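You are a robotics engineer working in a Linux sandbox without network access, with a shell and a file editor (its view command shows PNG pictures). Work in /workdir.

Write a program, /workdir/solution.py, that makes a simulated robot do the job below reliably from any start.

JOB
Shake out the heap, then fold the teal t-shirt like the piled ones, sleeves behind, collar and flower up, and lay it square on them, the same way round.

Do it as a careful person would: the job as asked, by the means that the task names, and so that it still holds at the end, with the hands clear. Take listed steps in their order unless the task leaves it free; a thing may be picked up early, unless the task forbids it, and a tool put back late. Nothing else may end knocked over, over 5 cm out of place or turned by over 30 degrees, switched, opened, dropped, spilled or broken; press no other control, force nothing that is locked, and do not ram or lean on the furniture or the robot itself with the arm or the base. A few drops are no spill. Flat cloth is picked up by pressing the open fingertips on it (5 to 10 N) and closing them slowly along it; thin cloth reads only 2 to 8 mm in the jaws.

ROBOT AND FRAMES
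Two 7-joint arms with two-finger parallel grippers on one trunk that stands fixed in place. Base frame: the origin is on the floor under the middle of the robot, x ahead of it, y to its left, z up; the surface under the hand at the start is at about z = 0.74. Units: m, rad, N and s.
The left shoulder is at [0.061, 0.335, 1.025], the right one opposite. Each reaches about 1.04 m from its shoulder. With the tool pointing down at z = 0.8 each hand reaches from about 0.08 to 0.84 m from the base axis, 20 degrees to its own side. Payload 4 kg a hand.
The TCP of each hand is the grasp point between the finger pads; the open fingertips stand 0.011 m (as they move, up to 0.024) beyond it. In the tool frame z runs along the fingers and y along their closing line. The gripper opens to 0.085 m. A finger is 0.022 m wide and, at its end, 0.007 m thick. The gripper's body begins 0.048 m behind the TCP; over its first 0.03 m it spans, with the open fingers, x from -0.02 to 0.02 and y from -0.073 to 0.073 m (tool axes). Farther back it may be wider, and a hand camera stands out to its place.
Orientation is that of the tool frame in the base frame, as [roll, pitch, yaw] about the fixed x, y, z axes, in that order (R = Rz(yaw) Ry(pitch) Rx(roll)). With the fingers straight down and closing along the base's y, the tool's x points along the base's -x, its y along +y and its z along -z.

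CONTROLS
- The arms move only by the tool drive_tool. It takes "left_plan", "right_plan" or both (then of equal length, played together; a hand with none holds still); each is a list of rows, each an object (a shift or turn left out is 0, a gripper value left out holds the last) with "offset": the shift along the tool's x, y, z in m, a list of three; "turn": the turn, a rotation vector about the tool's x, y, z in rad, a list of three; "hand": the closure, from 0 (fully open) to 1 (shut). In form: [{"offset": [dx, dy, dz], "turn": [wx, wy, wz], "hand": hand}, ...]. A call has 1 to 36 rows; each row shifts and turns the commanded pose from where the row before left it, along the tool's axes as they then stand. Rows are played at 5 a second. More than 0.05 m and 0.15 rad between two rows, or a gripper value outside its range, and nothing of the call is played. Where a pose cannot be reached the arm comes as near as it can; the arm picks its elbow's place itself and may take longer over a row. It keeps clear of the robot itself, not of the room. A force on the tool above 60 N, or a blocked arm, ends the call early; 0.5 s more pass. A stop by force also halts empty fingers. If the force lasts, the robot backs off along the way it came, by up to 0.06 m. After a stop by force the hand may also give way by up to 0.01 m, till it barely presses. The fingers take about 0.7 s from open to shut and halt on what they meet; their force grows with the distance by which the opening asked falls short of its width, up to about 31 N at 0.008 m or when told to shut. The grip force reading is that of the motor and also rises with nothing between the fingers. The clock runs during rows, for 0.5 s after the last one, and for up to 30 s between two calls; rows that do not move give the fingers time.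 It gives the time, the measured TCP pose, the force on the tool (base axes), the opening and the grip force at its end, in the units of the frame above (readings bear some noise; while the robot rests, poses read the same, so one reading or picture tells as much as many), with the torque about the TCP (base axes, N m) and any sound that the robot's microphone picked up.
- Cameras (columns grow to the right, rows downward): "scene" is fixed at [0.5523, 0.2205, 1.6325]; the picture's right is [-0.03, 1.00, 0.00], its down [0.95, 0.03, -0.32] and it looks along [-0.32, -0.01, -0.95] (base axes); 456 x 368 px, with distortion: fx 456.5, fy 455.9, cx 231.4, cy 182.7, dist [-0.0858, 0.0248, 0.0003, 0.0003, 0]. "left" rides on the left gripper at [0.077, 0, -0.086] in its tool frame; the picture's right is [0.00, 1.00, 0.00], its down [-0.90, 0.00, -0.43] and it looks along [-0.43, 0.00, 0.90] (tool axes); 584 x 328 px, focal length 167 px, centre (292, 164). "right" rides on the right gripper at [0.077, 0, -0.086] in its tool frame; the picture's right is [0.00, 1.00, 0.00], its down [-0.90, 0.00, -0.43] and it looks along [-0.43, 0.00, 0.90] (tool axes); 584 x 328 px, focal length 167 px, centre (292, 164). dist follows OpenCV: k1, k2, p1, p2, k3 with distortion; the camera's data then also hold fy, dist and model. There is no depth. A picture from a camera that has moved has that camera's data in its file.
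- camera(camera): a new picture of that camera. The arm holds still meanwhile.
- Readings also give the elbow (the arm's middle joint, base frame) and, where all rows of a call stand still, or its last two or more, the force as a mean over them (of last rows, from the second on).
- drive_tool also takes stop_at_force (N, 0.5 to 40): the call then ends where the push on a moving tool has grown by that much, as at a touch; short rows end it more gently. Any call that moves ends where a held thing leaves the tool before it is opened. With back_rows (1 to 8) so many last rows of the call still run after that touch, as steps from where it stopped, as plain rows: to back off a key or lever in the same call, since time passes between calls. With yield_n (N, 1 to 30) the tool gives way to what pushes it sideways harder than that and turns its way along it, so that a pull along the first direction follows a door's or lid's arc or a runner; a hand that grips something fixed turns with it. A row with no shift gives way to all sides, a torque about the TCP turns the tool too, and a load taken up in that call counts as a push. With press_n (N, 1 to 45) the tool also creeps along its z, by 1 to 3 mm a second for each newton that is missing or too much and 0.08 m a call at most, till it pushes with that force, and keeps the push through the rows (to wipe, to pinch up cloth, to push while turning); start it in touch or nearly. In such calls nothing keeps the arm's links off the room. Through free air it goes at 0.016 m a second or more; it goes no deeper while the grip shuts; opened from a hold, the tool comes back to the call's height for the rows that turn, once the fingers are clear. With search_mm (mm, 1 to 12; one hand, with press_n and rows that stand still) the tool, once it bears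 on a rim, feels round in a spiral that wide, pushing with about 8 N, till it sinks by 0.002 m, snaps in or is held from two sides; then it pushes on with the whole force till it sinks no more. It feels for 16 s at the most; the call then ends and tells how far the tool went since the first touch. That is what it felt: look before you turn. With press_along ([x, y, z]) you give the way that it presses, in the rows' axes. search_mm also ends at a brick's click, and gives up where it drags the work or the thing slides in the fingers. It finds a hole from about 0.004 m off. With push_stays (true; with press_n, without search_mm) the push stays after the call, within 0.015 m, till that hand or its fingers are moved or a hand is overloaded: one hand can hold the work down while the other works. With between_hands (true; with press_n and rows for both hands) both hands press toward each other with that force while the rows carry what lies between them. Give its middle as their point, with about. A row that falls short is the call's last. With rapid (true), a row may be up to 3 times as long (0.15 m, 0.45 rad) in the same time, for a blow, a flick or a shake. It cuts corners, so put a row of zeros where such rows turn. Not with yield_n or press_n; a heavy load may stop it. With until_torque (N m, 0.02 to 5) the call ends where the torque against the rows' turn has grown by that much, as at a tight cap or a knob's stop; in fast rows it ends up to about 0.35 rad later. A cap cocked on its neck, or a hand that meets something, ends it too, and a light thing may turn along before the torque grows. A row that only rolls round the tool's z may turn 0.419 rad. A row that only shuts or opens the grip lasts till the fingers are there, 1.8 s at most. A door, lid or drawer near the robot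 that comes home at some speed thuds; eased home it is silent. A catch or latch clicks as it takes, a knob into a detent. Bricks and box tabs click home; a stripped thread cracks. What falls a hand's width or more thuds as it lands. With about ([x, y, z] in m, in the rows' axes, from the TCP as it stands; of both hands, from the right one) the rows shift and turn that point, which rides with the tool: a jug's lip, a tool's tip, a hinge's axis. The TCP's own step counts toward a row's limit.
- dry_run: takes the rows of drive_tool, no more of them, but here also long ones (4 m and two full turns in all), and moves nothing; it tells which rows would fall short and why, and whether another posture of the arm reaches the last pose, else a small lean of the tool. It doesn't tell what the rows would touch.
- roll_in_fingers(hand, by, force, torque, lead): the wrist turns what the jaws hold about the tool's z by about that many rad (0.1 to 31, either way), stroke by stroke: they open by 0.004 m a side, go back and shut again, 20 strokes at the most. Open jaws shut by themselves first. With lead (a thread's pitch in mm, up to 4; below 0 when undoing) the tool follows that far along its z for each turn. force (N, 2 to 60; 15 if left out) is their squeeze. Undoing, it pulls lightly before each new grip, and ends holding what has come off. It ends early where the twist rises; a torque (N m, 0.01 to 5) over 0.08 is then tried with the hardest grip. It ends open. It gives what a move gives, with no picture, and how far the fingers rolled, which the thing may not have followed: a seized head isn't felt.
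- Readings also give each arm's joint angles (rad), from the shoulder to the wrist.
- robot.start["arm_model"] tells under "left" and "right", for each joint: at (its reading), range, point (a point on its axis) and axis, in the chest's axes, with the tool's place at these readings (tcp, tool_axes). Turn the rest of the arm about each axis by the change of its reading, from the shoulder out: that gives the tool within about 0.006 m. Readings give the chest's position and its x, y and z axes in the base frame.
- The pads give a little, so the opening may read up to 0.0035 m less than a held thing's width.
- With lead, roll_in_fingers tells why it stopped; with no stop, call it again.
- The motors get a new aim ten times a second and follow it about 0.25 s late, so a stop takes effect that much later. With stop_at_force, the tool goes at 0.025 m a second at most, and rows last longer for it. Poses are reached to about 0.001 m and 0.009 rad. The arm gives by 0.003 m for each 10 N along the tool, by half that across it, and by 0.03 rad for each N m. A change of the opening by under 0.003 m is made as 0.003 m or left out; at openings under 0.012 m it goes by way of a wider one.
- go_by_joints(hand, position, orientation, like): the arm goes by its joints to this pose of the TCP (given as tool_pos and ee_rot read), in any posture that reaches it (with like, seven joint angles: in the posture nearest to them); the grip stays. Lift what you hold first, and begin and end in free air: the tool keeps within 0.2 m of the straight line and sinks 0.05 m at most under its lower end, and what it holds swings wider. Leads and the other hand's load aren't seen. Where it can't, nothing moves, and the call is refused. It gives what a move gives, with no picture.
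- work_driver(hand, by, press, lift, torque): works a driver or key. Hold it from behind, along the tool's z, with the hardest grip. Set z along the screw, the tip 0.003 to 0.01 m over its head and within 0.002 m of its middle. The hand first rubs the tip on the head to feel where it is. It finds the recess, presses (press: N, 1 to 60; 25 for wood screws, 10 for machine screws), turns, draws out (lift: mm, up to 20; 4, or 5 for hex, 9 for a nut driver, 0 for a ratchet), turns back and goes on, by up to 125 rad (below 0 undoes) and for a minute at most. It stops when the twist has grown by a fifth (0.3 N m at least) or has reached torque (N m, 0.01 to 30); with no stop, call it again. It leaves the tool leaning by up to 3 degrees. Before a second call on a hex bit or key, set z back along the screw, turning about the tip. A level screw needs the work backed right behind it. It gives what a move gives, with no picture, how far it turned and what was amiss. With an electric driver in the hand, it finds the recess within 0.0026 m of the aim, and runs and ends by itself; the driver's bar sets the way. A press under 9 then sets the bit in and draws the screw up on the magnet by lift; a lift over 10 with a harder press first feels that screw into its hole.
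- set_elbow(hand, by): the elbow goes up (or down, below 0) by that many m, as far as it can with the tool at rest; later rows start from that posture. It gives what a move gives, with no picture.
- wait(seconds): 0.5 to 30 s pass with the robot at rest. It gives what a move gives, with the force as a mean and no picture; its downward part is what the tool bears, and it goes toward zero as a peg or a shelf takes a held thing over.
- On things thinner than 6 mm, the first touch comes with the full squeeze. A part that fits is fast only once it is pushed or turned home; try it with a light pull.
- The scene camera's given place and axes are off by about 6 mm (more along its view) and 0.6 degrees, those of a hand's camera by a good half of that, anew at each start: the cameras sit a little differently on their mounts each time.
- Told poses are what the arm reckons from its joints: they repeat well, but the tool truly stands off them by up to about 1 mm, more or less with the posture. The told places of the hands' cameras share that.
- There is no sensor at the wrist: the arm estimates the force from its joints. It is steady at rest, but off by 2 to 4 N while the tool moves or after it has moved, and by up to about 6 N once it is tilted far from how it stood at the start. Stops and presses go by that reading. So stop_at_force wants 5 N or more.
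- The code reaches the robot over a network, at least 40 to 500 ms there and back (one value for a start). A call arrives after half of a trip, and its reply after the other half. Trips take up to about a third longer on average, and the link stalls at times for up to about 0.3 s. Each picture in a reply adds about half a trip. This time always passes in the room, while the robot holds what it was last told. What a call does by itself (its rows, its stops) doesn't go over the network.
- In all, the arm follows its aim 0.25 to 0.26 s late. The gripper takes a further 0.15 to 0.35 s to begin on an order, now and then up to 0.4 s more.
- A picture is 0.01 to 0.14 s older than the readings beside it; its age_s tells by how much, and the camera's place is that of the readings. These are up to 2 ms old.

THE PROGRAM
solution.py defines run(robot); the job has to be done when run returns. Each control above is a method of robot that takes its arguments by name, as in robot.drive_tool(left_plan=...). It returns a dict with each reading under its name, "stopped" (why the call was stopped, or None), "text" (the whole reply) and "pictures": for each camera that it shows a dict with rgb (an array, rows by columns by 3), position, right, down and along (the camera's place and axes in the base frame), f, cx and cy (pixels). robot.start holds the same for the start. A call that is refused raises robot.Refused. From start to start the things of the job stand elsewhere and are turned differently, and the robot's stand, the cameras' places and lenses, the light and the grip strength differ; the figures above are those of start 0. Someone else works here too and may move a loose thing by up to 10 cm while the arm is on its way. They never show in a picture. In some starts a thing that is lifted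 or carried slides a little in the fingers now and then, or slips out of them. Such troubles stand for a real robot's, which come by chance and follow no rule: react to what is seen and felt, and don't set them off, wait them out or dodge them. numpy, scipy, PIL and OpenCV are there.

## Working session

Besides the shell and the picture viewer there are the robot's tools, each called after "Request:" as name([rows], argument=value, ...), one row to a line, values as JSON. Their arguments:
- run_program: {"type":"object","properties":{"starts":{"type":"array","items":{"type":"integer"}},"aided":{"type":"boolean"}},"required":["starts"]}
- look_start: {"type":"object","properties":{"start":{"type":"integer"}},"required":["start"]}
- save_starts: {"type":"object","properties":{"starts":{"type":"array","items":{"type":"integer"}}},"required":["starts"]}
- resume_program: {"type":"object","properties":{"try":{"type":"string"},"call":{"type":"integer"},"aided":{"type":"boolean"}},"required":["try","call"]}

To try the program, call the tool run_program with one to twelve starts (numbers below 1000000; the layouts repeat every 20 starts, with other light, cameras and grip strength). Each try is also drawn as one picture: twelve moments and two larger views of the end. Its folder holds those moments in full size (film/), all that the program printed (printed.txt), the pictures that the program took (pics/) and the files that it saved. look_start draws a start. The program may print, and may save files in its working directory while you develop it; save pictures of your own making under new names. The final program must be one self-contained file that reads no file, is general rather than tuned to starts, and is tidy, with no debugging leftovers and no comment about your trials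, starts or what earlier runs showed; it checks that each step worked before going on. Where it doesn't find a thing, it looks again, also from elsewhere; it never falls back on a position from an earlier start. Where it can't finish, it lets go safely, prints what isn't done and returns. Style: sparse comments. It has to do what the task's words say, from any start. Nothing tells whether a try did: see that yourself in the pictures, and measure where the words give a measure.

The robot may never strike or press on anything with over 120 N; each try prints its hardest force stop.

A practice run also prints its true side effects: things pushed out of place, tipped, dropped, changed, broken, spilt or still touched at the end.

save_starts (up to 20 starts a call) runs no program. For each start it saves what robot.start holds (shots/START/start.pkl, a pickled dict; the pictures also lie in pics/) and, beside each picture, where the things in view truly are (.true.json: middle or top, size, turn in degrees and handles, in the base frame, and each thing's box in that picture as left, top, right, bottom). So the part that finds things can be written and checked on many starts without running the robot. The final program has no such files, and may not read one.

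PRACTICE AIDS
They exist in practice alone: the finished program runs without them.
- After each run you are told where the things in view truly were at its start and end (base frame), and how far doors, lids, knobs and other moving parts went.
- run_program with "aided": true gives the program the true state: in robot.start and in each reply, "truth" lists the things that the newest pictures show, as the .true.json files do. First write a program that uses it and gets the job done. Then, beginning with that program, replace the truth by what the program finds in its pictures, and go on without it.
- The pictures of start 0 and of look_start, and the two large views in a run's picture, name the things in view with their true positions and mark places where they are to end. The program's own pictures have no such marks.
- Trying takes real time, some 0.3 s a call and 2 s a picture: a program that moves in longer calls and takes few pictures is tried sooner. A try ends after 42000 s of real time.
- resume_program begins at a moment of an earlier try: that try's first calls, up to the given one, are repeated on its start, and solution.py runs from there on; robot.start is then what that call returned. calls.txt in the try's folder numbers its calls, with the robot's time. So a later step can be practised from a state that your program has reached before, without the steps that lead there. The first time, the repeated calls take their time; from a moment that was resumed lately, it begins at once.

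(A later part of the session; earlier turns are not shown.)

```bash
cd /workdir/dev && sed -n 900,1400p main.py; cat dbg.py; cat v3.py; cat build.py
```

```text
        self.pinch(self.end_grips(packet, ends, angle), layers=4)
        hold, middle = Hold(self.arms, 0.22), self.arms.line()[0]
        top = pile.height + packet.length + 0.05
        over, start = middle + 0.45 * packet.length * packet.along, pile.world(pile.length / 2 + 0.04, 0)
        self.over_pile = True
        self.carry(hold.at(middle + 0.03 * packet.along, 0.08, step=0.03), hold.at(over, top, step=0.045),
                   hold.at(start, top, angle, step=0.045), turn=0.14)
        end = INSET - packet.length / 2
        self.carry(hold.at(pile.world(pile.length / 2 + 0.02, 0), top - 0.05, step=0.03),
                   hold.at(pile.world(end + 0.04, 0), pile.height + 0.068, step=0.04),
                   hold.at(pile.world(end, 0), pile.height + 0.04, step=0.02))
        self.let_go()
        self.arms.move({"left": dict(p=self.arms.pose["left"].p + (0, 0.08, 0.1)),
                        "right": dict(p=self.arms.pose["right"].p + (0, -0.05, 0.1))},
                       {"left": dict(p=REST["left"].p, lean=REST["left"].lean)})

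    def check_pile(self):
        pile = self.pile
        top = self.look_over(pile.origin, pile.height + 0.022)
        if top is None:
            raise Setback("the shirt does not lie flower up on the pile")
        s, t = pile.local(top[1].xy)
        beyond = max(np.abs(s).max() - pile.length / 2, np.abs(t).max() - pile.width / 2)
        along, aside = np.subtract(pile.local(top[2]), pile.local(pile.flower))
        log("placed", s.min(), s.max(), t.min(), t.max(), beyond, along, aside)
        self.expect(beyond < 0.02 and abs(along) < 0.03 and abs(aside) < 0.022, "the shirt lies askew on the pile")

    def take_back(self):
        """Unless the shirt lies on the mat, it has stayed on the pile."""
        try:
            on_mat = len(self.survey().xy) * CELL ** 2 > 0.02
        except Setback:
            on_mat = False
        if not on_mat:
            self.fetch(self.pile.origin, self.pile.height)
        self.over_pile = False

    def attempt(self):
        if self.pile is None:
            self.get_ready()
            self.find_pile()
        if self.over_pile:
            self.take_back()
        self.place(self.fold(self.flatten()))
        self.check_pile()

    def run(self):
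        """Gives None when the job is done, else what went wrong last."""
        trouble = None
        for _ in range(12):
            if self.arms.state["time_s"] > PATIENCE:
                break
            try:
                if trouble:
                    self.put_down()
                self.attempt()
                trouble = None
                break
            except Setback as setback:
                trouble = setback
                log("setback", setback)
        try:
            if trouble:
                self.put_down()
            self.rest()
        except Setback as setback:
            trouble = trouble or setback
        return trouble


def run(robot):
    trouble = Job(robot).run()
    if trouble:
        print("Not done: the shirt is not folded and laid on the pile;", trouble)


import json, time, sys, traceback
class Enough(Exception): pass
class Spy:
    """Development wrapper: logs every call to log.txt."""
    def __init__(self, robot):
        self._r = robot; self.start = robot.start; self.Refused = robot.Refused
        self._n = 0; self._t0 = time.time(); self._f = open("log.txt", "a", buffering=1); self.truth = None; self.t = 0
        self._truth(robot.start)
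    def note(self, *a):
        def fmt(x):
            if isinstance(x, dict): return "{" + ", ".join(f"{k}: {fmt(v)}" for k, v in x.items()) + "}"
            if isinstance(x, (np.ndarray, float, np.floating, tuple)): return str(np.round(np.asarray(x, float), 3).tolist())
            return str(x)
        self._f.write("# " + " ".join(fmt(x) for x in a) + "\n")
    def _truth(self, r):
        for t in r.get("truth", []) or []:
            if t["name"] == "teal t-shirt": self.truth = t; return t
    def __getattr__(self, name):
        def call(**kw):
            if time.time() - self._t0 > OPT.get("real", 1e9): raise Enough()
            f = sys._getframe(1); names = []
            while f and len(names) < 11: names.append(f.f_code.co_name); f = f.f_back
            tag = "/".join([n for n in names if n not in ("call", "_run_code", "_run_module_as_main", "rest", "play", "move", "look", "carry", "run", "main_run", "<dictcomp>", "<module>", "flatten", "attempt", "flower_near", "<listcomp>", "<genexpr>")][:3][::-1])
            r = getattr(self._r, name)(**kw); self._n += 1; self.t = r.get("time_s") or self.t
            s = f"{self._n} t={self.t} rt={time.time()-self._t0:.0f} [{tag}] {name} "
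            if name == "camera":
                cam = kw["camera"]; pic = r["pictures"][cam]; fn = f"c{self._n:03d}_{cam}"
                cv2.imwrite(fn + ".png", np.ascontiguousarray(pic["rgb"][:, :, ::-1]))
                meta = {k: (v.tolist() if hasattr(v, "tolist") else v) for k, v in pic.items() if k != "rgb"}
                t = self._truth(r); meta["truth"] = r.get("truth"); meta["tag"] = tag
                meta["hands"] = self.__dict__.get("_hands")
                json.dump(meta, open(fn + ".json", "w"))
                s += cam
                if t: s += f" own={t['own_corners']} neck={t.get('neck')} open={t['lies_open']} top={t['top_z']}"
            else:
                s += " ".join(f"{k}={len(v) if k.endswith('plan') else v}" for k, v in kw.items() if k not in ("like", "position", "orientation"))
                if r.get("stopped"): s += " STOP " + r["stopped"][:110]
                extra = [l for l in r["text"].split("\n") if l and not l.startswith(("time_s", "left_", "right_", "left joints", "right joints", "chest", "stopped"))]
                if extra: s += " || " + " | ".join(extra)[:400]
                if "left_tool_pos" in r:
                    self._hands = {h: [r[h + "_tool_pos"], r[h + "_ee_rot"], r[h + "_gripper_width"]] for h in HANDS}
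                    for h in HANDS:
                        if h + "_plan" in kw or kw.get("hand") == h:
                            want = JOB[0].arms.pose[h] if JOB else None
                            err = ""
                            if want is not None and name == "drive_tool":
                                da = Rot.from_matrix(tool_axes(want).T @ Rot.from_euler("xyz", r[h + "_ee_rot"]).as_matrix()).magnitude()
                                err = f" err={np.round(1000*(r[h+'_tool_pos']-want.p)).astype(int).tolist()},{da:.2f}"
                            s += f"\n      {h[0]} p={np.round(r[h+'_tool_pos'],3).tolist()}{err} F={r[h+'_force']} w={r[h+'_gripper_width']} g={r[h+'_gripper_force']} q={np.round(r[h+'_joint angles'],1).tolist()} e={np.round(r[h+'_elbow'],2).tolist()}"
            self._f.write(s + "\n")
            if name == "drive_tool" and not OPT.get("blind"):
                held = [h for h in HANDS if 0.001 < r[h + "_gripper_width"] < 0.025]
                if held and "shake_out" not in tag and "stretch" not in tag:
                    cams = held if "pinch" in tag else ["scene"] + held[-1:]
                    if any(k in tag for k in ("spread", "next_corners")): cams = ["scene"] if "pinch" not in tag else []
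                    for cam in cams: self.camera(camera=cam)
            return r
        return call
SPY, JOB, OPT = [], [], {}
ROLL, LAYER, CHECK = 0.7, 0.002, False
CORNER, HEM_JAWS, SKEW, SWEEP, RELEASE, OPEN = (0.016, 0.024), 0.046, 0.0, 0.005, 0.032, 0.036
SHORT, HEM_SHORT = ({"left": 0.04, "right": 0.032}, {"left": 0.032, "right": 0.024}), 0.06
CLOSING = [(-0.004, 1), (-0.004, 0.5), (-0.0026, 0.5), (-0.0026, 0), (0.001, 0)]
def log(*a): SPY[0].note(*a)
def run(robot):
    spy = Spy(robot); SPY[:] = [spy]
    key = tuple(np.round(list(robot.start["left_tool_pos"]) + list(robot.start["right_tool_pos"]), 3).tolist())
    OPT.clear(); OPT.update(VARIANTS.get("all", {})); OPT.update(VARIANTS.get(STARTS.get(key), {}))
    globals().update({k: v for k, v in OPT.items() if k.isupper()})
    log("options", STARTS.get(key), str(OPT))
    job = Job(spy); JOB[:] = [job]
    try:
        trouble = OPT.get("main", Job.run)(job)
        log("END", trouble); print("end:", trouble)
    except Setback as e:
        log("NOT DONE", e); print("Not done:", e)
        job.put_down(); job.survey()
    except Enough:
        log("ENOUGH"); print("time cap")
    except Exception:
        log(traceback.format_exc()); print(traceback.format_exc()[-400:])
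DIAG = dict(SKEW=np.pi / 4, CORNER=(0.017, 0.015), HEM_JAWS=0.05)
VARIANTS = {"all": dict(real=7000), 2: dict(), 5: dict(CORNER=(0.008, 0.022), HEM_JAWS=0.04), 4: dict(DIAG, SWEEP=0), 8: dict(DIAG),
            12: dict(SWEEP=0, RELEASE=0.06, OPEN=0.07), 13: dict(SWEEP=0.003)}
import sys, pickle, glob, numpy as np
# build.py variants.py out
starts={}
for f in glob.glob('/workdir/shots/*/start.pkl'):
    s=pickle.load(open(f,'rb')); starts[tuple(np.round(s['left_tool_pos']+s['right_tool_pos'],3).tolist())]=int(f.split('/')[-2])
src=open('/workdir/dev/main.py').read()+open('/workdir/dev/dbg.py').read()+f"STARTS = {starts}\n"+open(sys.argv[1]).read()
open(sys.argv[2] if len(sys.argv)>2 else '/workdir/solution.py','w').write(src)
print(len(starts),'starts known')
```

```bash
cd /workdir && ls runs | tail -12 && for s in 2 5 12 13; do echo == $s; grep '^#' runs/009_start$s/log.txt | grep -v drift | cut -c1-260 | tail -22; done
```

```text
008_start0
008_start1
008_start3
008_start6
008_start7
008_start9
009_start12
009_start13
009_start2
009_start4
009_start5
009_start8
== 2
# stretched 0.248 0.276
# pile seen [-0.001, -0.0]
# body 0.984 0.318 0.398 91.339 [0.527, 0.051]
# petals 0 0 0 0.398 False
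# ready? 0.398 0.31 0.008
# hem face down left far
# stretched 0.265 0.272
# pile seen [-0.001, -0.0]
# body 0.987 0.319 0.433 95.929 [0.533, 0.012]
# petals 0 0 0 0.433 False
# ready? 0.433 0.317 0.005
# side -1 {left: [0.353, -0.163], right: [0.021, -0.141]} {left: [-0.096, -0.01], right: [-0.059, -0.006]}
# pile seen [-0.001, -0.0]
# folded 0.977 0.258 0.426 98.052 [0.526, 0.015] [0.26, 0.259, 0.26, 0.257, 0.254, 0.255, 0.255, 0.249, 0.277, 0.283, 0.294, 0.29, 0.253]
# side 1 {left: [0.344, 0.14], right: [0.023, 0.114]} {left: [0.114, 0.016], right: [0.084, 0.012]}
# pile seen [-0.001, -0.0]
# folded 0.958 0.184 0.427 99.449 [0.548, 0.018] [0.182, 0.183, 0.187, 0.185, 0.188, 0.185, 0.187, 0.188, 0.187, 0.189, 0.191, 0.192, 0.195]
# pile seen [-0.0, -0.0]
# folded 0.964 0.186 0.239 97.0 [0.514, 0.188] [0.189, 0.183, 0.186, 0.184, 0.189, 0.19, 0.19]
# pile [0.445, -0.306] 4.403 0.226 0.188 0.043
# placed -0.119 0.124 -0.1 0.092 0.011 0.027 -0.004
# END None
== 5
# stretched 0.264 0.297
# pile seen [-0.003, 0.001]
# body 0.979 0.309 0.41 90.359 [0.537, 0.064]
# petals 0 0 0 0.41 False
# ready? 0.41 0.306 0.006
# hem face down left far
# stretched 0.257 0.265
# pile seen [-0.003, 0.001]
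# body 0.984 0.318 0.424 93.925 [0.529, 0.082]
# petals 0 0 0 0.424 False
# ready? 0.424 0.312 0.01
# side -1 {left: [0.354, -0.161], right: [0.021, -0.141]} {left: [-0.094, -0.006], right: [-0.062, -0.004]}
# pile seen [-0.003, 0.001]
# folded 0.973 0.259 0.422 93.104 [0.518, 0.082] [0.258, 0.255, 0.259, 0.263, 0.262, 0.263, 0.26, 0.278, 0.308, 0.321, 0.313, 0.279, 0.232]
# side 1 {left: [0.303, 0.167], right: [0.019, 0.107]} {left: [0.18, 0.01], right: [0.075, 0.004]}
# pile seen [-0.003, 0.001]
# folded 0.96 0.196 0.419 93.318 [0.542, 0.084] [0.194, 0.194, 0.197, 0.199, 0.197, 0.197, 0.2, 0.201, 0.197, 0.199, 0.201, 0.195, 0.188]
# pile seen [-0.003, 0.001]
# folded 0.965 0.2 0.239 91.099 [0.528, 0.252] [0.204, 0.2, 0.196, 0.198, 0.2, 0.192, 0.188]
# pile [0.459, -0.135] -12.809 0.226 0.187 0.036
# placed -0.125 0.118 -0.1 0.111 0.017 0.018 0.009
# END None
== 12
# stretched 0.409 0.472
# pile seen [0.002, 0.0]
# body 0.977 0.32 0.314 178.23 [0.578, 0.272]
# petals 0 0 0 0.314 True
# hem face up left near
# stretched 0.263 0.273
# pile seen [0.002, 0.001]
# body 0.987 0.315 0.423 91.735 [0.541, 0.047]
# petals 0 0 0 0.423 False
# ready? 0.423 0.311 0.008
# side -1 {left: [0.329, -0.199], right: [0.019, -0.14]} {left: [-0.17, -0.005], right: [-0.061, -0.002]}
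# pile seen [0.002, 0.001]
# folded 0.982 0.261 0.416 92.987 [0.528, 0.048] [0.259, 0.259, 0.263, 0.262, 0.261, 0.259, 0.261, 0.259, 0.297, 0.304, 0.318, 0.263, 0.21]
# side 1 {left: [0.339, 0.163], right: [0.024, 0.115]} {left: [0.177, 0.009], right: [0.094, 0.005]}
# pile seen [0.002, 0.0]
# folded 0.955 0.198 0.415 91.358 [0.546, 0.046] [0.19, 0.196, 0.2, 0.202, 0.202, 0.202, 0.2, 0.202, 0.2, 0.196, 0.196, 0.198, 0.184]
# pile seen [0.002, 0.0]
# folded 0.964 0.203 0.234 90.943 [0.54, 0.219] [0.208, 0.204, 0.204, 0.204, 0.194, 0.194, 0.174]
# pile [0.446, -0.168] -7.623 0.224 0.187 0.05
# placed -0.134 0.117 -0.09 0.117 0.023 0.017 0.002
# check failed the shirt lies askew on the pile
# END None
== 13
# stretched 0.377 0.433
# pile seen [-0.001, 0.0]
# body 0.99 0.32 0.325 178.618 [0.591, 0.202]
# petals 0 0 0 0.325 True
# hem face up left near
# stretched 0.265 0.279
# pile seen [-0.001, 0.0]
# body 0.98 0.313 0.433 90.987 [0.531, 0.028]
# petals 0 0 0 0.433 False
# ready? 0.433 0.312 0.002
# side -1 {left: [0.342, -0.214], right: [0.023, -0.141]} {left: [-0.199, -0.003], right: [-0.062, -0.001]}
# pile seen [-0.0, 0.0]
# folded 0.971 0.252 0.43 89.717 [0.516, 0.028] [0.25, 0.248, 0.254, 0.254, 0.254, 0.256, 0.258, 0.262, 0.296, 0.306, 0.32, 0.272, 0.232]
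# side 1 {left: [0.333, 0.171], right: [0.019, 0.104]} {left: [0.18, -0.001], right: [0.064, -0.0]}
# pile seen [-0.0, -0.0]
# folded 0.964 0.195 0.429 89.591 [0.533, 0.025] [0.192, 0.192, 0.196, 0.198, 0.198, 0.198, 0.2, 0.198, 0.196, 0.198, 0.198, 0.194, 0.188]
# pile seen [-0.001, 0.0]
# folded 0.966 0.201 0.235 88.514 [0.531, 0.197] [0.204, 0.202, 0.2, 0.202, 0.198, 0.192, 0.186]
# pile [0.467, -0.166] -0.716 0.224 0.186 0.043
# placed -0.123 0.12 -0.098 0.122 0.029 0.019 0.014
# check failed the shirt lies askew on the pile
# END None
```

```bash
cd /workdir && cat dev/sl.sh dev/sv.sh dev/fin.py; ls runs/009_start2 | head -100 | tr '\n' ' '
```

```text
#!/bin/bash
# sl.sh out cols res skip dirs...: the left camera's survey views of each run, one after the other
out=$1; cols=$2; res=$3; last=$4; shift 4
files=""
for d in "$@"; do
 files="$files $(grep -E "camera left" $d/log.txt | grep -E "\[.*survey\]" | awk -v d=$d '{printf "%s/c%03d_left.png\n", d, $1}' | tail -n $last)"
done
BOX=${BOX:-"(0.24,0.8,-0.03,0.58)"} python3 /workdir/dev/om.py $out $cols $res $files
#!/bin/bash
# sv.sh dir out [pattern] [cols] [res]: top views of the pictures whose log line matches
d=$1; pat=${3:-survey}
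files=$(grep -E "camera" $d/log.txt | grep -E "\[.*($pat).*\]" | awk -v d=$d '{for(i=1;i<=NF;i++) if($i=="camera") printf "%s/c%03d_%s.png\n", d, $1, $(i+1)}')
BOX=${BOX:-"(0.2,0.82,-0.06,0.64)"} python3 /workdir/dev/om.py $2 ${4:-5} ${5:-0.0025} $files
import sys,glob,re; sys.path.insert(0,'/workdir/dev')
from common import *
# fin.py out rundirs...: last right-camera view over the pile, in the pile's frame, with the true pile outline
ims=[]
for d in sys.argv[2:]:
    fs=sorted(glob.glob(d+'/c*_right.png'))
    for f in fs[::-1]:
        p=load(f)
        if 'flower_ray' in p['tag'] or 'look_over' in p['tag']: break
    n=int(d.split('start')[1].strip('/'))%20
    tr={t['name']:t for t in (p.get('truth') or [])[::-1]}
    allp=[t for t in (p.get('truth') or []) if t['name'].startswith('folded')]
    if allp: pile=max(allp,key=lambda t:t['centre'][2]); c=np.array(pile['centre'][:2]); a=np.radians(pile['yaw']+90)
    else:
        m=re.findall(r'# pile \[(.*), (.*)\] (\S+)',open(d+'/log.txt').read())[-1]; c=np.array([float(m[0]),float(m[1])]); a=np.radians(float(m[2]))
    res=0.0008; S,T=np.meshgrid(np.arange(0.18,-0.18,-res),np.arange(0.15,-0.15,-res),indexing='ij'); u=np.array([np.cos(a),np.sin(a)]); v=np.array([-u[1],u[0]])
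    P=c+S[...,None]*u+T[...,None]*v; U,V=project(p,np.dstack([P,np.full_like(S,0.808)]))
    im=cv2.remap(p['rgb'],U.astype('f4'),V.astype('f4'),cv2.INTER_CUBIC); im=np.clip(im*(135/np.percentile(im[150:300,130:250,1],40)),0,255).astype('u1')
    px=lambda s,t:(int((0.15-t)/res),int((0.18-s)/res))
    cv2.rectangle(im,px(0.1145,0.0945),px(-0.1145,-0.0945),(255,255,0),1); cv2.rectangle(im,px(0.1395,0.1195),px(-0.1395,-0.1195),(255,0,0),1)
    t=tr.get('teal t-shirt')
    if t:
        for k,q in zip('HHSSN',t['own_corners']+[t['neck']]):
            q=px((np.array(q[:2])-c)@u,(np.array(q[:2])-c)@v); cv2.circle(im,q,3,(255,0,0),-1); cv2.putText(im,k,(q[0]+3,q[1]),0,0.5,(255,0,0))
        cv2.putText(im,f"top {t['top_z']} open {t['lies_open']}",(4,im.shape[0]-6),0,0.5,(255,255,255),1)
    cv2.putText(im,d.split('/')[-1]+' '+f[-14:-4],(4,14),0,0.5,(255,255,255),1); ims.append(im)
cols=min(4,len(ims)) if len(ims)!=6 else 3
while len(ims)%cols: ims.append(ims[0]*0)
save(sys.argv[1],np.vstack([np.hstack(ims[i:i+cols]) for i in range(0,len(ims),cols)]))
c004_left.json c004_left.png c005_right.json c005_right.png c007_right.json c007_right.png c009_right.json c009_right.png c011_right.json c011_right.png c013_right.json c013_right.png c014_left.json c014_left.png c016_left.json c016_left.png c020_right.json c020_right.png c022_right.json c022_right.png c032_right.json c032_right.png c033_left.json c033_left.png c035_left.json c035_left.png c036_right.json c036_right.png c039_scene.json c039_scene.png c042_scene.json c042_scene.png c047_right.json c047_right.png c048_left.json c048_left.png c051_left.json c051_left.png c052_right.json c052_right.png c054_left.json c054_left.png c055_right.json c055_right.png c057_scene.json c057_scene.png c058_right.json c058_right.png c061_scene.json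 c061_scene.png c062_right.json c062_right.png c064_scene.json c064_scene.png c065_right.json c065_right.png c070_right.json c070_right.png c071_left.json c071_left.png c073_left.json c073_left.png c074_right.json c074_right.png c076_left.json c076_left.png c077_right.json c077_right.png c079_scene.json c079_scene.png c080_right.json c080_right.png c083_scene.json c083_scene.png c084_right.json c084_right.png c086_scene.json c086_scene.png c087_right.json c087_right.png c090_right.json c090_right.png c091_left.json c091_left.png c094_left.json c094_left.png c095_right.json c095_right.png c097_left.json c097_left.png c098_right.json c098_right.png c100_scene.json c100_scene.png c101_right.json c101_right.png c106_right.json c106_right.png c107_left.json c107_left.png 
```

```bash
cd /workdir && python3 dev/fin.py /tmp/fin.png runs/009_start{2,5,12,13} && dev/sl.sh /tmp/sl.png 4 0.0017 4 runs/009_start{2,5,12,13}
```

```text
(no output)
```

View /tmp/fin.png

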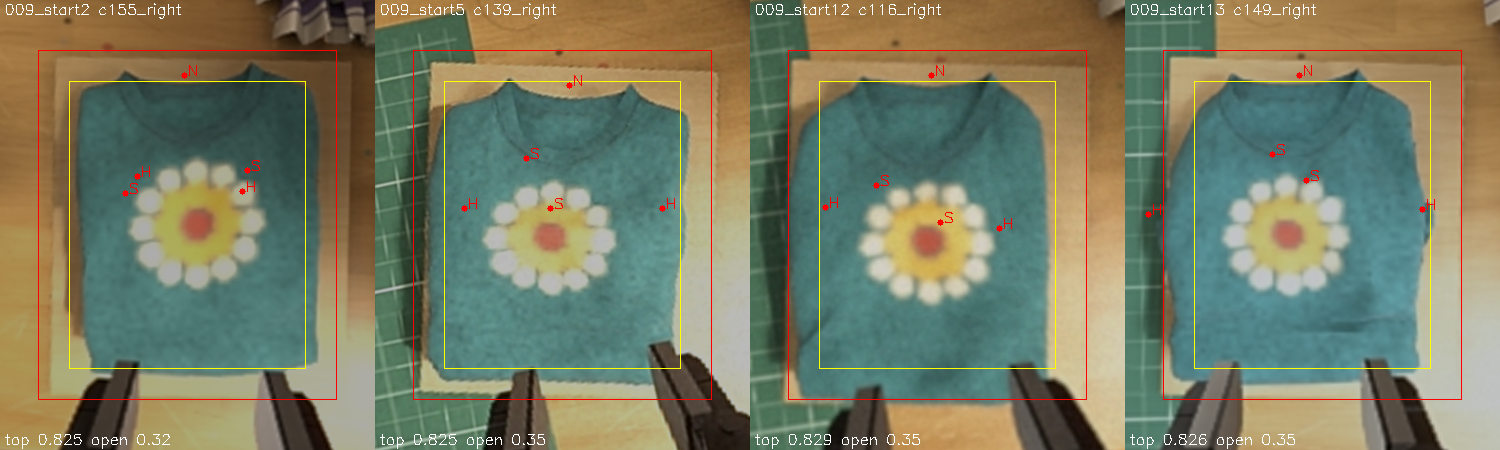

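View /tmp/sl.png

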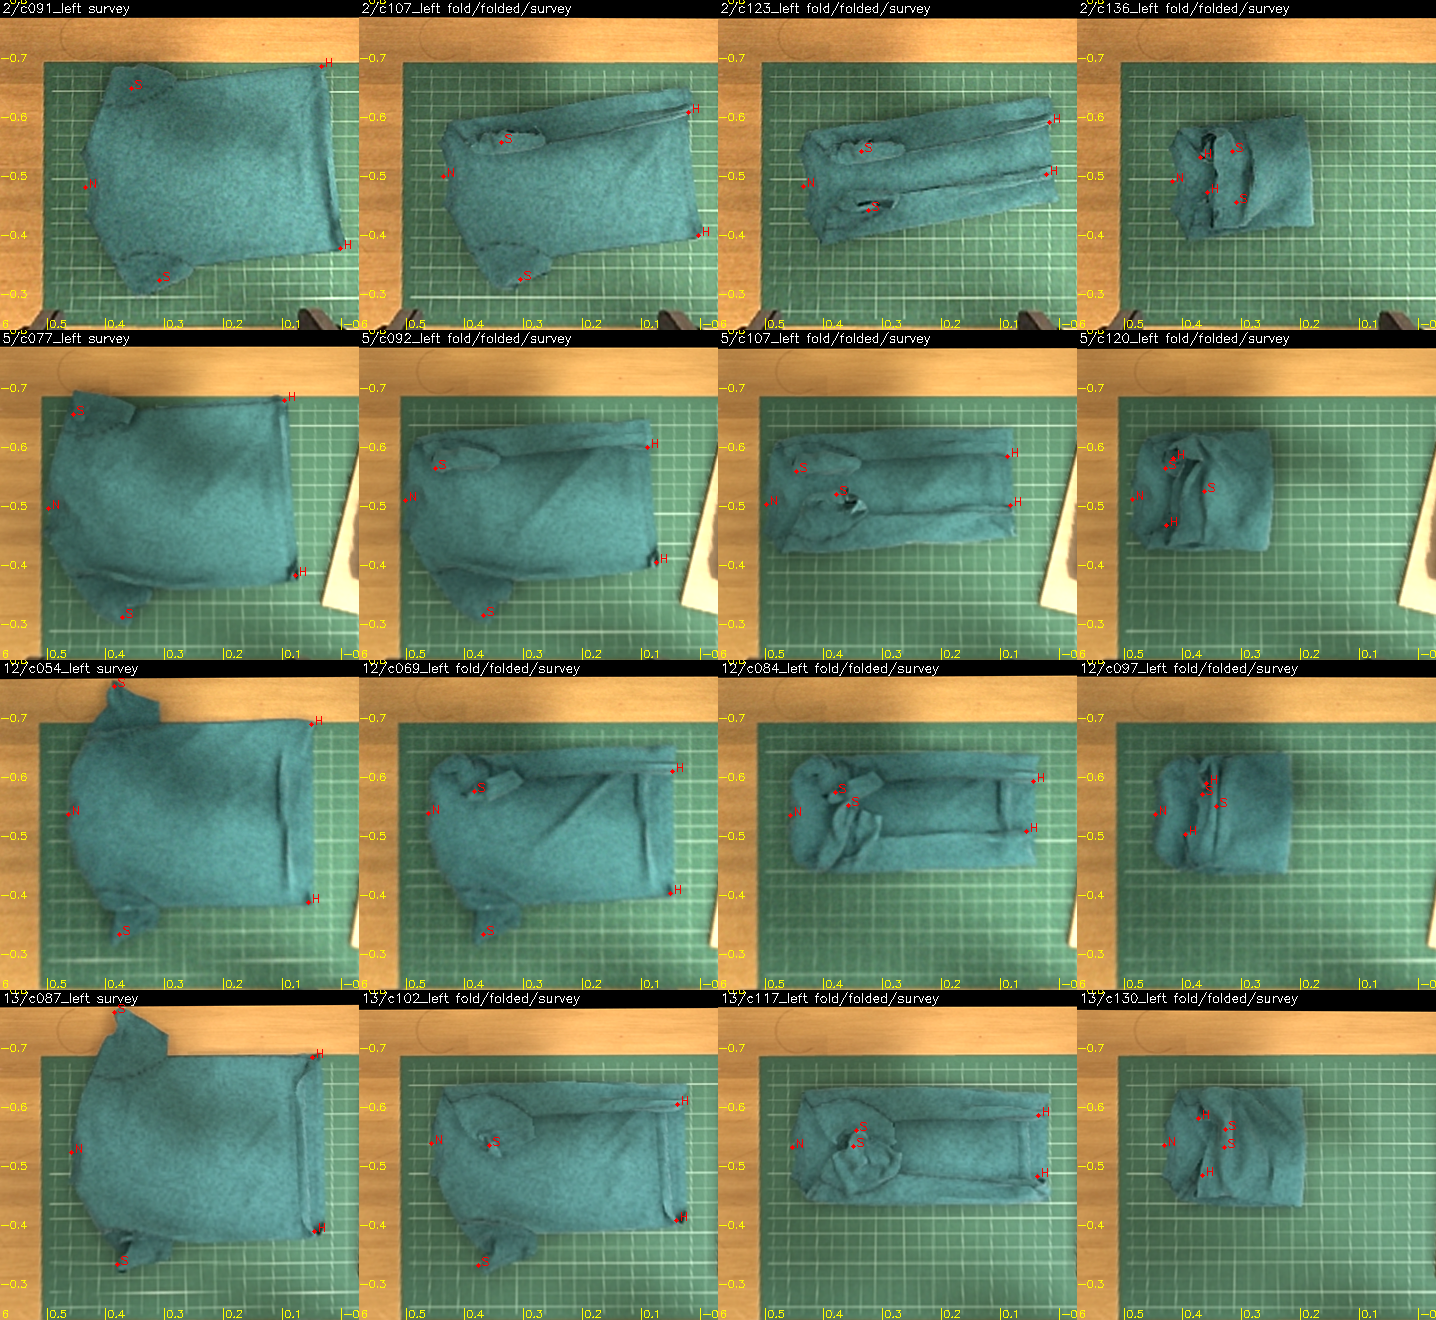

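```bash
cd /workdir && for s in 4 8 13 2 5 12; do echo == $s; grep -E '^# (body|hem|petals|setback|ready|stretched)' runs/009_start$s/log.txt | cut -c1-120 | head -34; done; BOX="(0.2,0.9,-0.1,0.62)" dev/sl.sh /tmp/sl.png 6 0.0028 20 runs/009_start{4,8,13}
```

```text
== 4
# body 0.897 0.147 0.198 316.541 [0.362, 0.373]
# stretched 0.359 0.454
# body 0.858 0.437 0.283 9.913 [0.272, 0.221]
# stretched 0.391 0.438
# body 0.978 0.315 0.317 182.531 [0.582, 0.237]
# petals 0 0 0 0.317 True
# hem face up left near
# stretched 0.28 0.29
# body 0.964 0.305 0.387 88.95 [0.527, 0.078]
# petals 0 0 0 0.387 False
# ready? 0.387 0.298 0.008
# hem face down left far
# stretched 0.268 0.266
# body 0.92 0.366 0.371 15.217 [0.33, 0.166]
# stretched 0.302 0.381
# body 0.883 0.311 0.275 190.102 [0.535, 0.288]
# stretched 0.372 0.416
# body 0.936 0.272 0.43 95.962 [0.419, 0.036]
# stretched 0.435 0.48
# body 0.849 0.342 0.274 164.267 [0.53, 0.242]
# stretched 0.407 0.466
# body 0.974 0.313 0.311 178.748 [0.576, 0.241]
# petals 0 0 0 0.311 True
# hem face up left near
# stretched 0.285 0.284
# body 0.964 0.301 0.383 86.705 [0.526, 0.077]
# petals 0 0 0 0.383 False
# ready? 0.383 0.299 0.007
# hem face down left far
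== 8
# body 0.887 0.15 0.207 136.886 [0.505, 0.276]
# stretched 0.357 0.446
# body 0.847 0.376 0.302 215.38 [0.466, 0.37]
# stretched 0.357 0.402
# body 0.951 0.308 0.299 178.686 [0.562, 0.234]
# petals 0 0 0 0.299 True
# hem face up left near
# stretched 0.269 0.286
# body 0.96 0.379 0.392 1.755 [0.378, 0.233]
# stretched 0.345 0.435
# body 0.77 0.32 0.415 108.399 [0.403, 0.101]
# stretched 0.315 0.402
# body 0.911 0.284 0.307 178.092 [0.566, 0.201]
# stretched 0.422 0.508
# body 0.794 0.073 0.46 278.2 [0.299, 0.502]
# stretched 0.296 0.4
# body 0.78 0.195 0.375 109.362 [0.378, 0.085]
# stretched 0.315 0.393
# body 0.827 0.11 0.361 286.632 [0.3, 0.426]
== 13
# body 0.891 0.149 0.206 138.049 [0.503, 0.275]
# stretched 0.37 0.425
# body 0.805 0.313 0.411 112.158 [0.397, 0.065]
# stretched 0.263 0.314
# body 0.926 0.328 0.341 354.279 [0.258, 0.156]
# stretched 0.377 0.433
# body 0.99 0.32 0.325 178.618 [0.591, 0.202]
# petals 0 0 0 0.325 True
# hem face up left near
# stretched 0.265 0.279
# body 0.98 0.313 0.433 90.987 [0.531, 0.028]
# petals 0 0 0 0.433 False
# ready? 0.433 0.312 0.002
== 2
# body 0.887 0.147 0.199 316.322 [0.365, 0.368]
# stretched 0.415 0.514
# body 0.837 0.395 0.322 221.45 [0.475, 0.339]
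# stretched 0.396 0.466
# body 0.97 0.311 0.326 175.967 [0.6, 0.2]
# petals 0 0 0 0.326 True
# hem face up left near
# stretched 0.248 0.276
# body 0.984 0.318 0.398 91.339 [0.527, 0.051]
# petals 0 0 0 0.398 False
# ready? 0.398 0.31 0.008
# hem face down left far
# stretched 0.265 0.272
# body 0.987 0.319 0.433 95.929 [0.533, 0.012]
# petals 0 0 0 0.433 False
# ready? 0.433 0.317 0.005
== 5
# body 0.874 0.148 0.214 306.089 [0.38, 0.406]
# stretched 0.412 0.469
# body 0.982 0.316 0.314 183.926 [0.577, 0.311]
# petals 0 0 0 0.314 True
# hem face up left near
# stretched 0.264 0.297
# body 0.979 0.309 0.41 90.359 [0.537, 0.064]
# petals 0 0 0 0.41 False
# ready? 0.41 0.306 0.006
# hem face down left far
# stretched 0.257 0.265
# body 0.984 0.318 0.424 93.925 [0.529, 0.082]
# petals 0 0 0 0.424 False
# ready? 0.424 0.312 0.01
== 12
# body 0.853 0.158 0.226 306.944 [0.367, 0.399]
# stretched 0.409 0.472
# body 0.977 0.32 0.314 178.23 [0.578, 0.272]
# petals 0 0 0 0.314 True
# hem face up left near
# stretched 0.263 0.273
# body 0.987 0.315 0.423 91.735 [0.541, 0.047]
# petals 0 0 0 0.423 False
# ready? 0.423 0.311 0.008
```

View /tmp/sl.png

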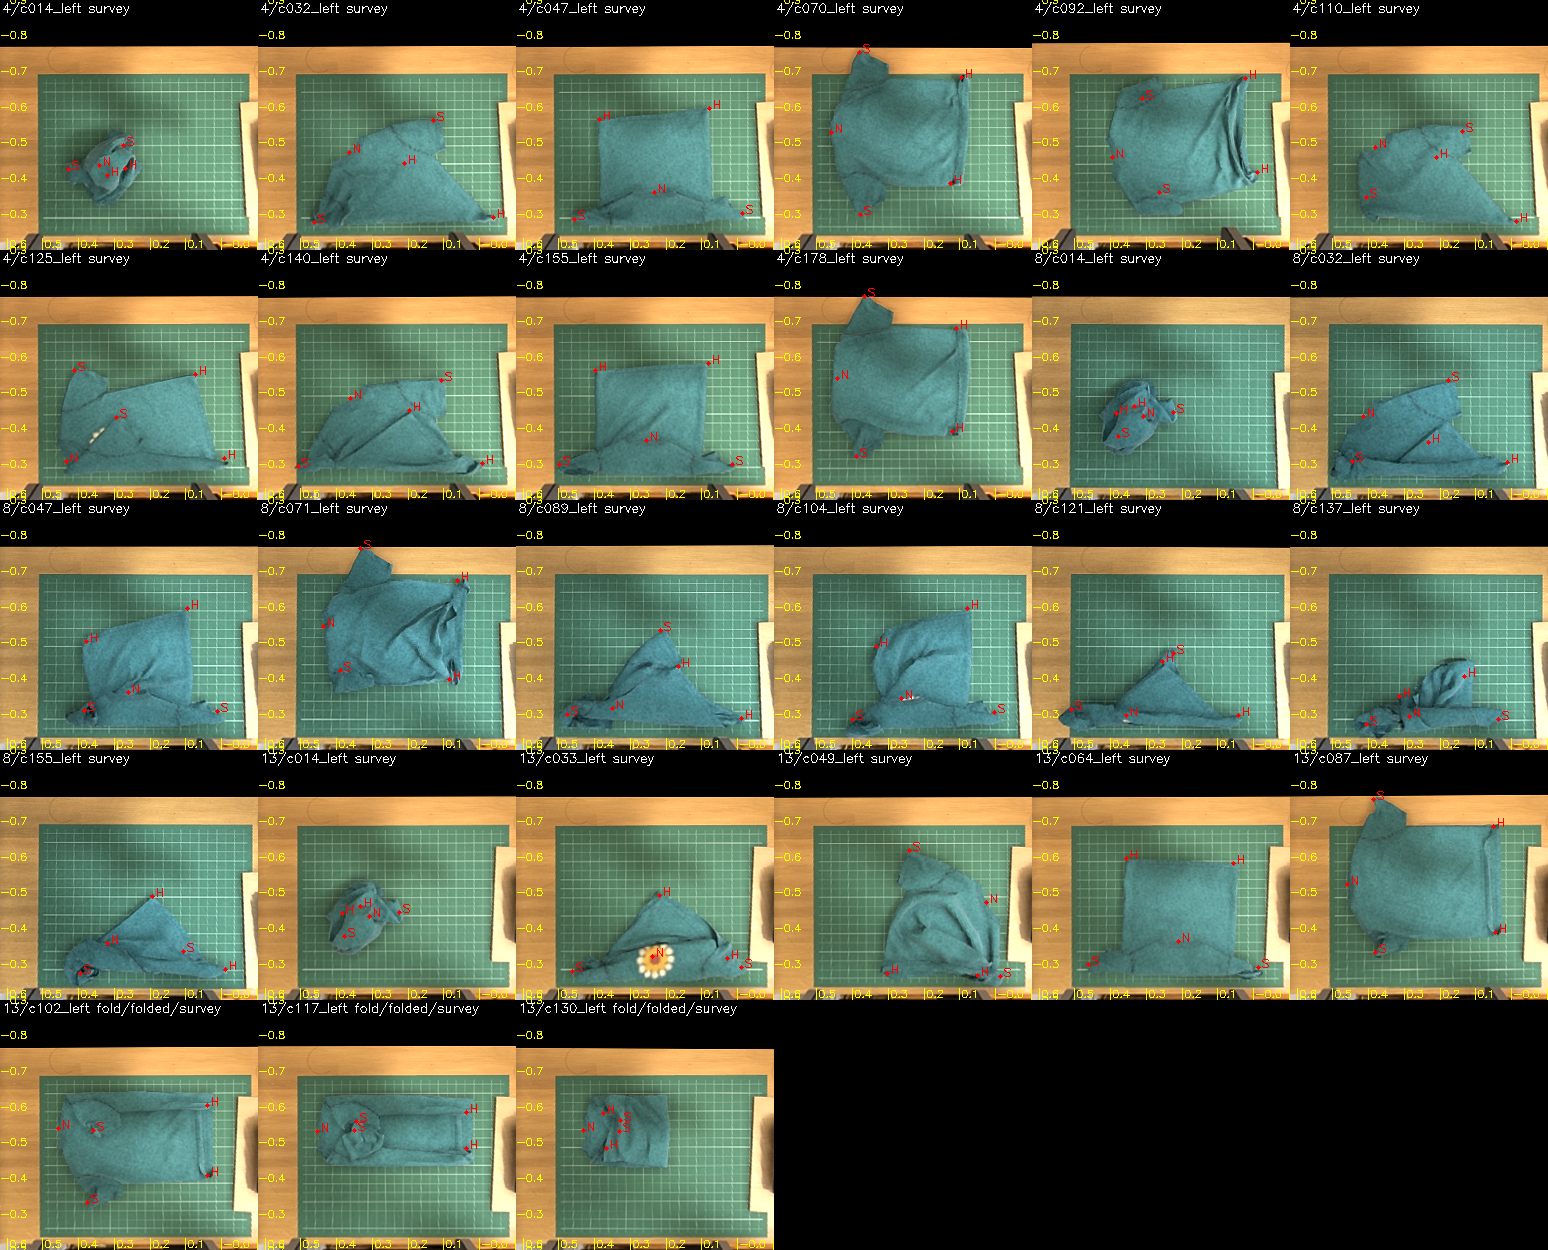

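```bash
cd /workdir && BOX="(0.22,0.78,-0.05,0.58)" python3 dev/om.py /tmp/a.png 3 0.0012 runs/009_start8/c0{14,32,47,71,89}_left.png runs/009_start8/c104_left.png; grep -E "pinch|shake_out" runs/009_start8/log.txt | head -24 | cut -c1-200
```

```text
15 t=28.8 rt=69 [shake_out/pinch] drive_tool left_plan=5 rapid=True
16 t=28.8 rt=70 [shake_out/pinch/drift] camera left own=[[0.442, 0.383, 0.741], [0.462, 0.333, 0.742], [0.445, 0.223, 0.741], [0.377, 0.379, 0.741]] neck=[0.434, 0.309, 0.797] open=0.18 top=0.857
17 t=34.1 rt=182 [shake_out/pinch] drive_tool left_plan=8
18 t=38.8 rt=328 [shake_out] drive_tool left_plan=14 right_plan=14 rapid=True
19 t=42.6 rt=436 [shake_out] drive_tool left_plan=12 right_plan=12 rapid=True
20 t=42.6 rt=441 [shake_out] camera right own=[[0.571, 0.117, 0.754], [0.524, 0.319, 0.773], [0.685, 0.484, 0.837], [0.474, 0.25, 0.741]] neck=[0.634, 0.444, 0.742] open=0.37 top=0.876
21 t=45.0 rt=497 [shake_out/pinch] drive_tool right_plan=3 rapid=True
22 t=45.0 rt=502 [shake_out/pinch/drift] camera right own=[[0.571, 0.117, 0.754], [0.524, 0.319, 0.772], [0.685, 0.484, 0.837], [0.474, 0.25, 0.741]] neck=[0.634, 0.444, 0.742] open=0.37 top=0.876
23 t=49.7 rt=625 [shake_out/pinch] drive_tool right_plan=8
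24 t=52.7 rt=770 [shake_out/spread] drive_tool left_plan=8 right_plan=8 rapid=True
25 t=56.0 rt=1020 [shake_out/spread/stretch] drive_tool left_plan=25 right_plan=25 stop_at_force=5 STOP stopped in row 13 (left hand): the force on the tool changed by as much as was asked; the comman
26 t=60.6 rt=1190 [shake_out/spread] drive_tool left_plan=19 right_plan=19 rapid=True
27 t=63.4 rt=1235 [shake_out/spread/let_go] drive_tool left_plan=3 right_plan=3
33 t=76.0 rt=1272 [next_corners/pinch] drive_tool left_plan=9 right_plan=9 rapid=True
34 t=76.0 rt=1274 [next_corners/pinch/drift] camera left own=[[0.306, 0.012, 0.75], [0.361, 0.232, 0.742], [0.308, 0.445, 0.76], [0.534, 0.177, 0.745]] neck=[0.434, 0.413, 0.742] open=0.53 top=0.782
35 t=76.0 rt=1275 [next_corners/pinch/drift] camera right own=[[0.306, 0.012, 0.75], [0.361, 0.232, 0.742], [0.308, 0.445, 0.76], [0.534, 0.177, 0.745]] neck=[0.434, 0.413, 0.742] open=0.53 top=0.782
36 t=85.8 rt=1495 [next_corners/pinch] drive_tool left_plan=8 right_plan=8
48 t=115.4 rt=1945 [lay_by_hem/pinch/go_by_joints] go_by_joints hand=left
49 t=117.9 rt=1953 [lay_by_hem/pinch] drive_tool left_plan=5 right_plan=5 rapid=True
50 t=117.9 rt=1955 [lay_by_hem/pinch/drift] camera left own=[[0.595, 0.096, 0.742], [0.503, 0.379, 0.742], [0.311, 0.383, 0.794], [0.307, 0.011, 0.751]] neck=[0.361, 0.261, 0.757] open=0.6 top=0.798
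51 t=117.9 rt=1956 [lay_by_hem/pinch/drift] camera right own=[[0.595, 0.096, 0.742], [0.503, 0.379, 0.742], [0.311, 0.383, 0.794], [0.307, 0.011, 0.751]] neck=[0.361, 0.261, 0.757] open=0.6 top=0.798
52 t=126.5 rt=2253 [lay_by_hem/pinch] drive_tool left_plan=8 right_plan=8
53 t=126.5 rt=2257 [lay_by_hem/pinch] camera left own=[[0.591, 0.099, 0.749], [0.517, 0.369, 0.741], [0.324, 0.387, 0.794], [0.314, 0.011, 0.751]] neck=[0.364, 0.262, 0.756] open=0.56 top=0.798
54 t=126.5 rt=2264 [lay_by_hem/pinch] camera right own=[[0.591, 0.099, 0.749], [0.517, 0.369, 0.741], [0.324, 0.387, 0.794], [0.314, 0.011, 0.751]] neck=[0.364, 0.262, 0.756] open=0.56 top=0.798
```

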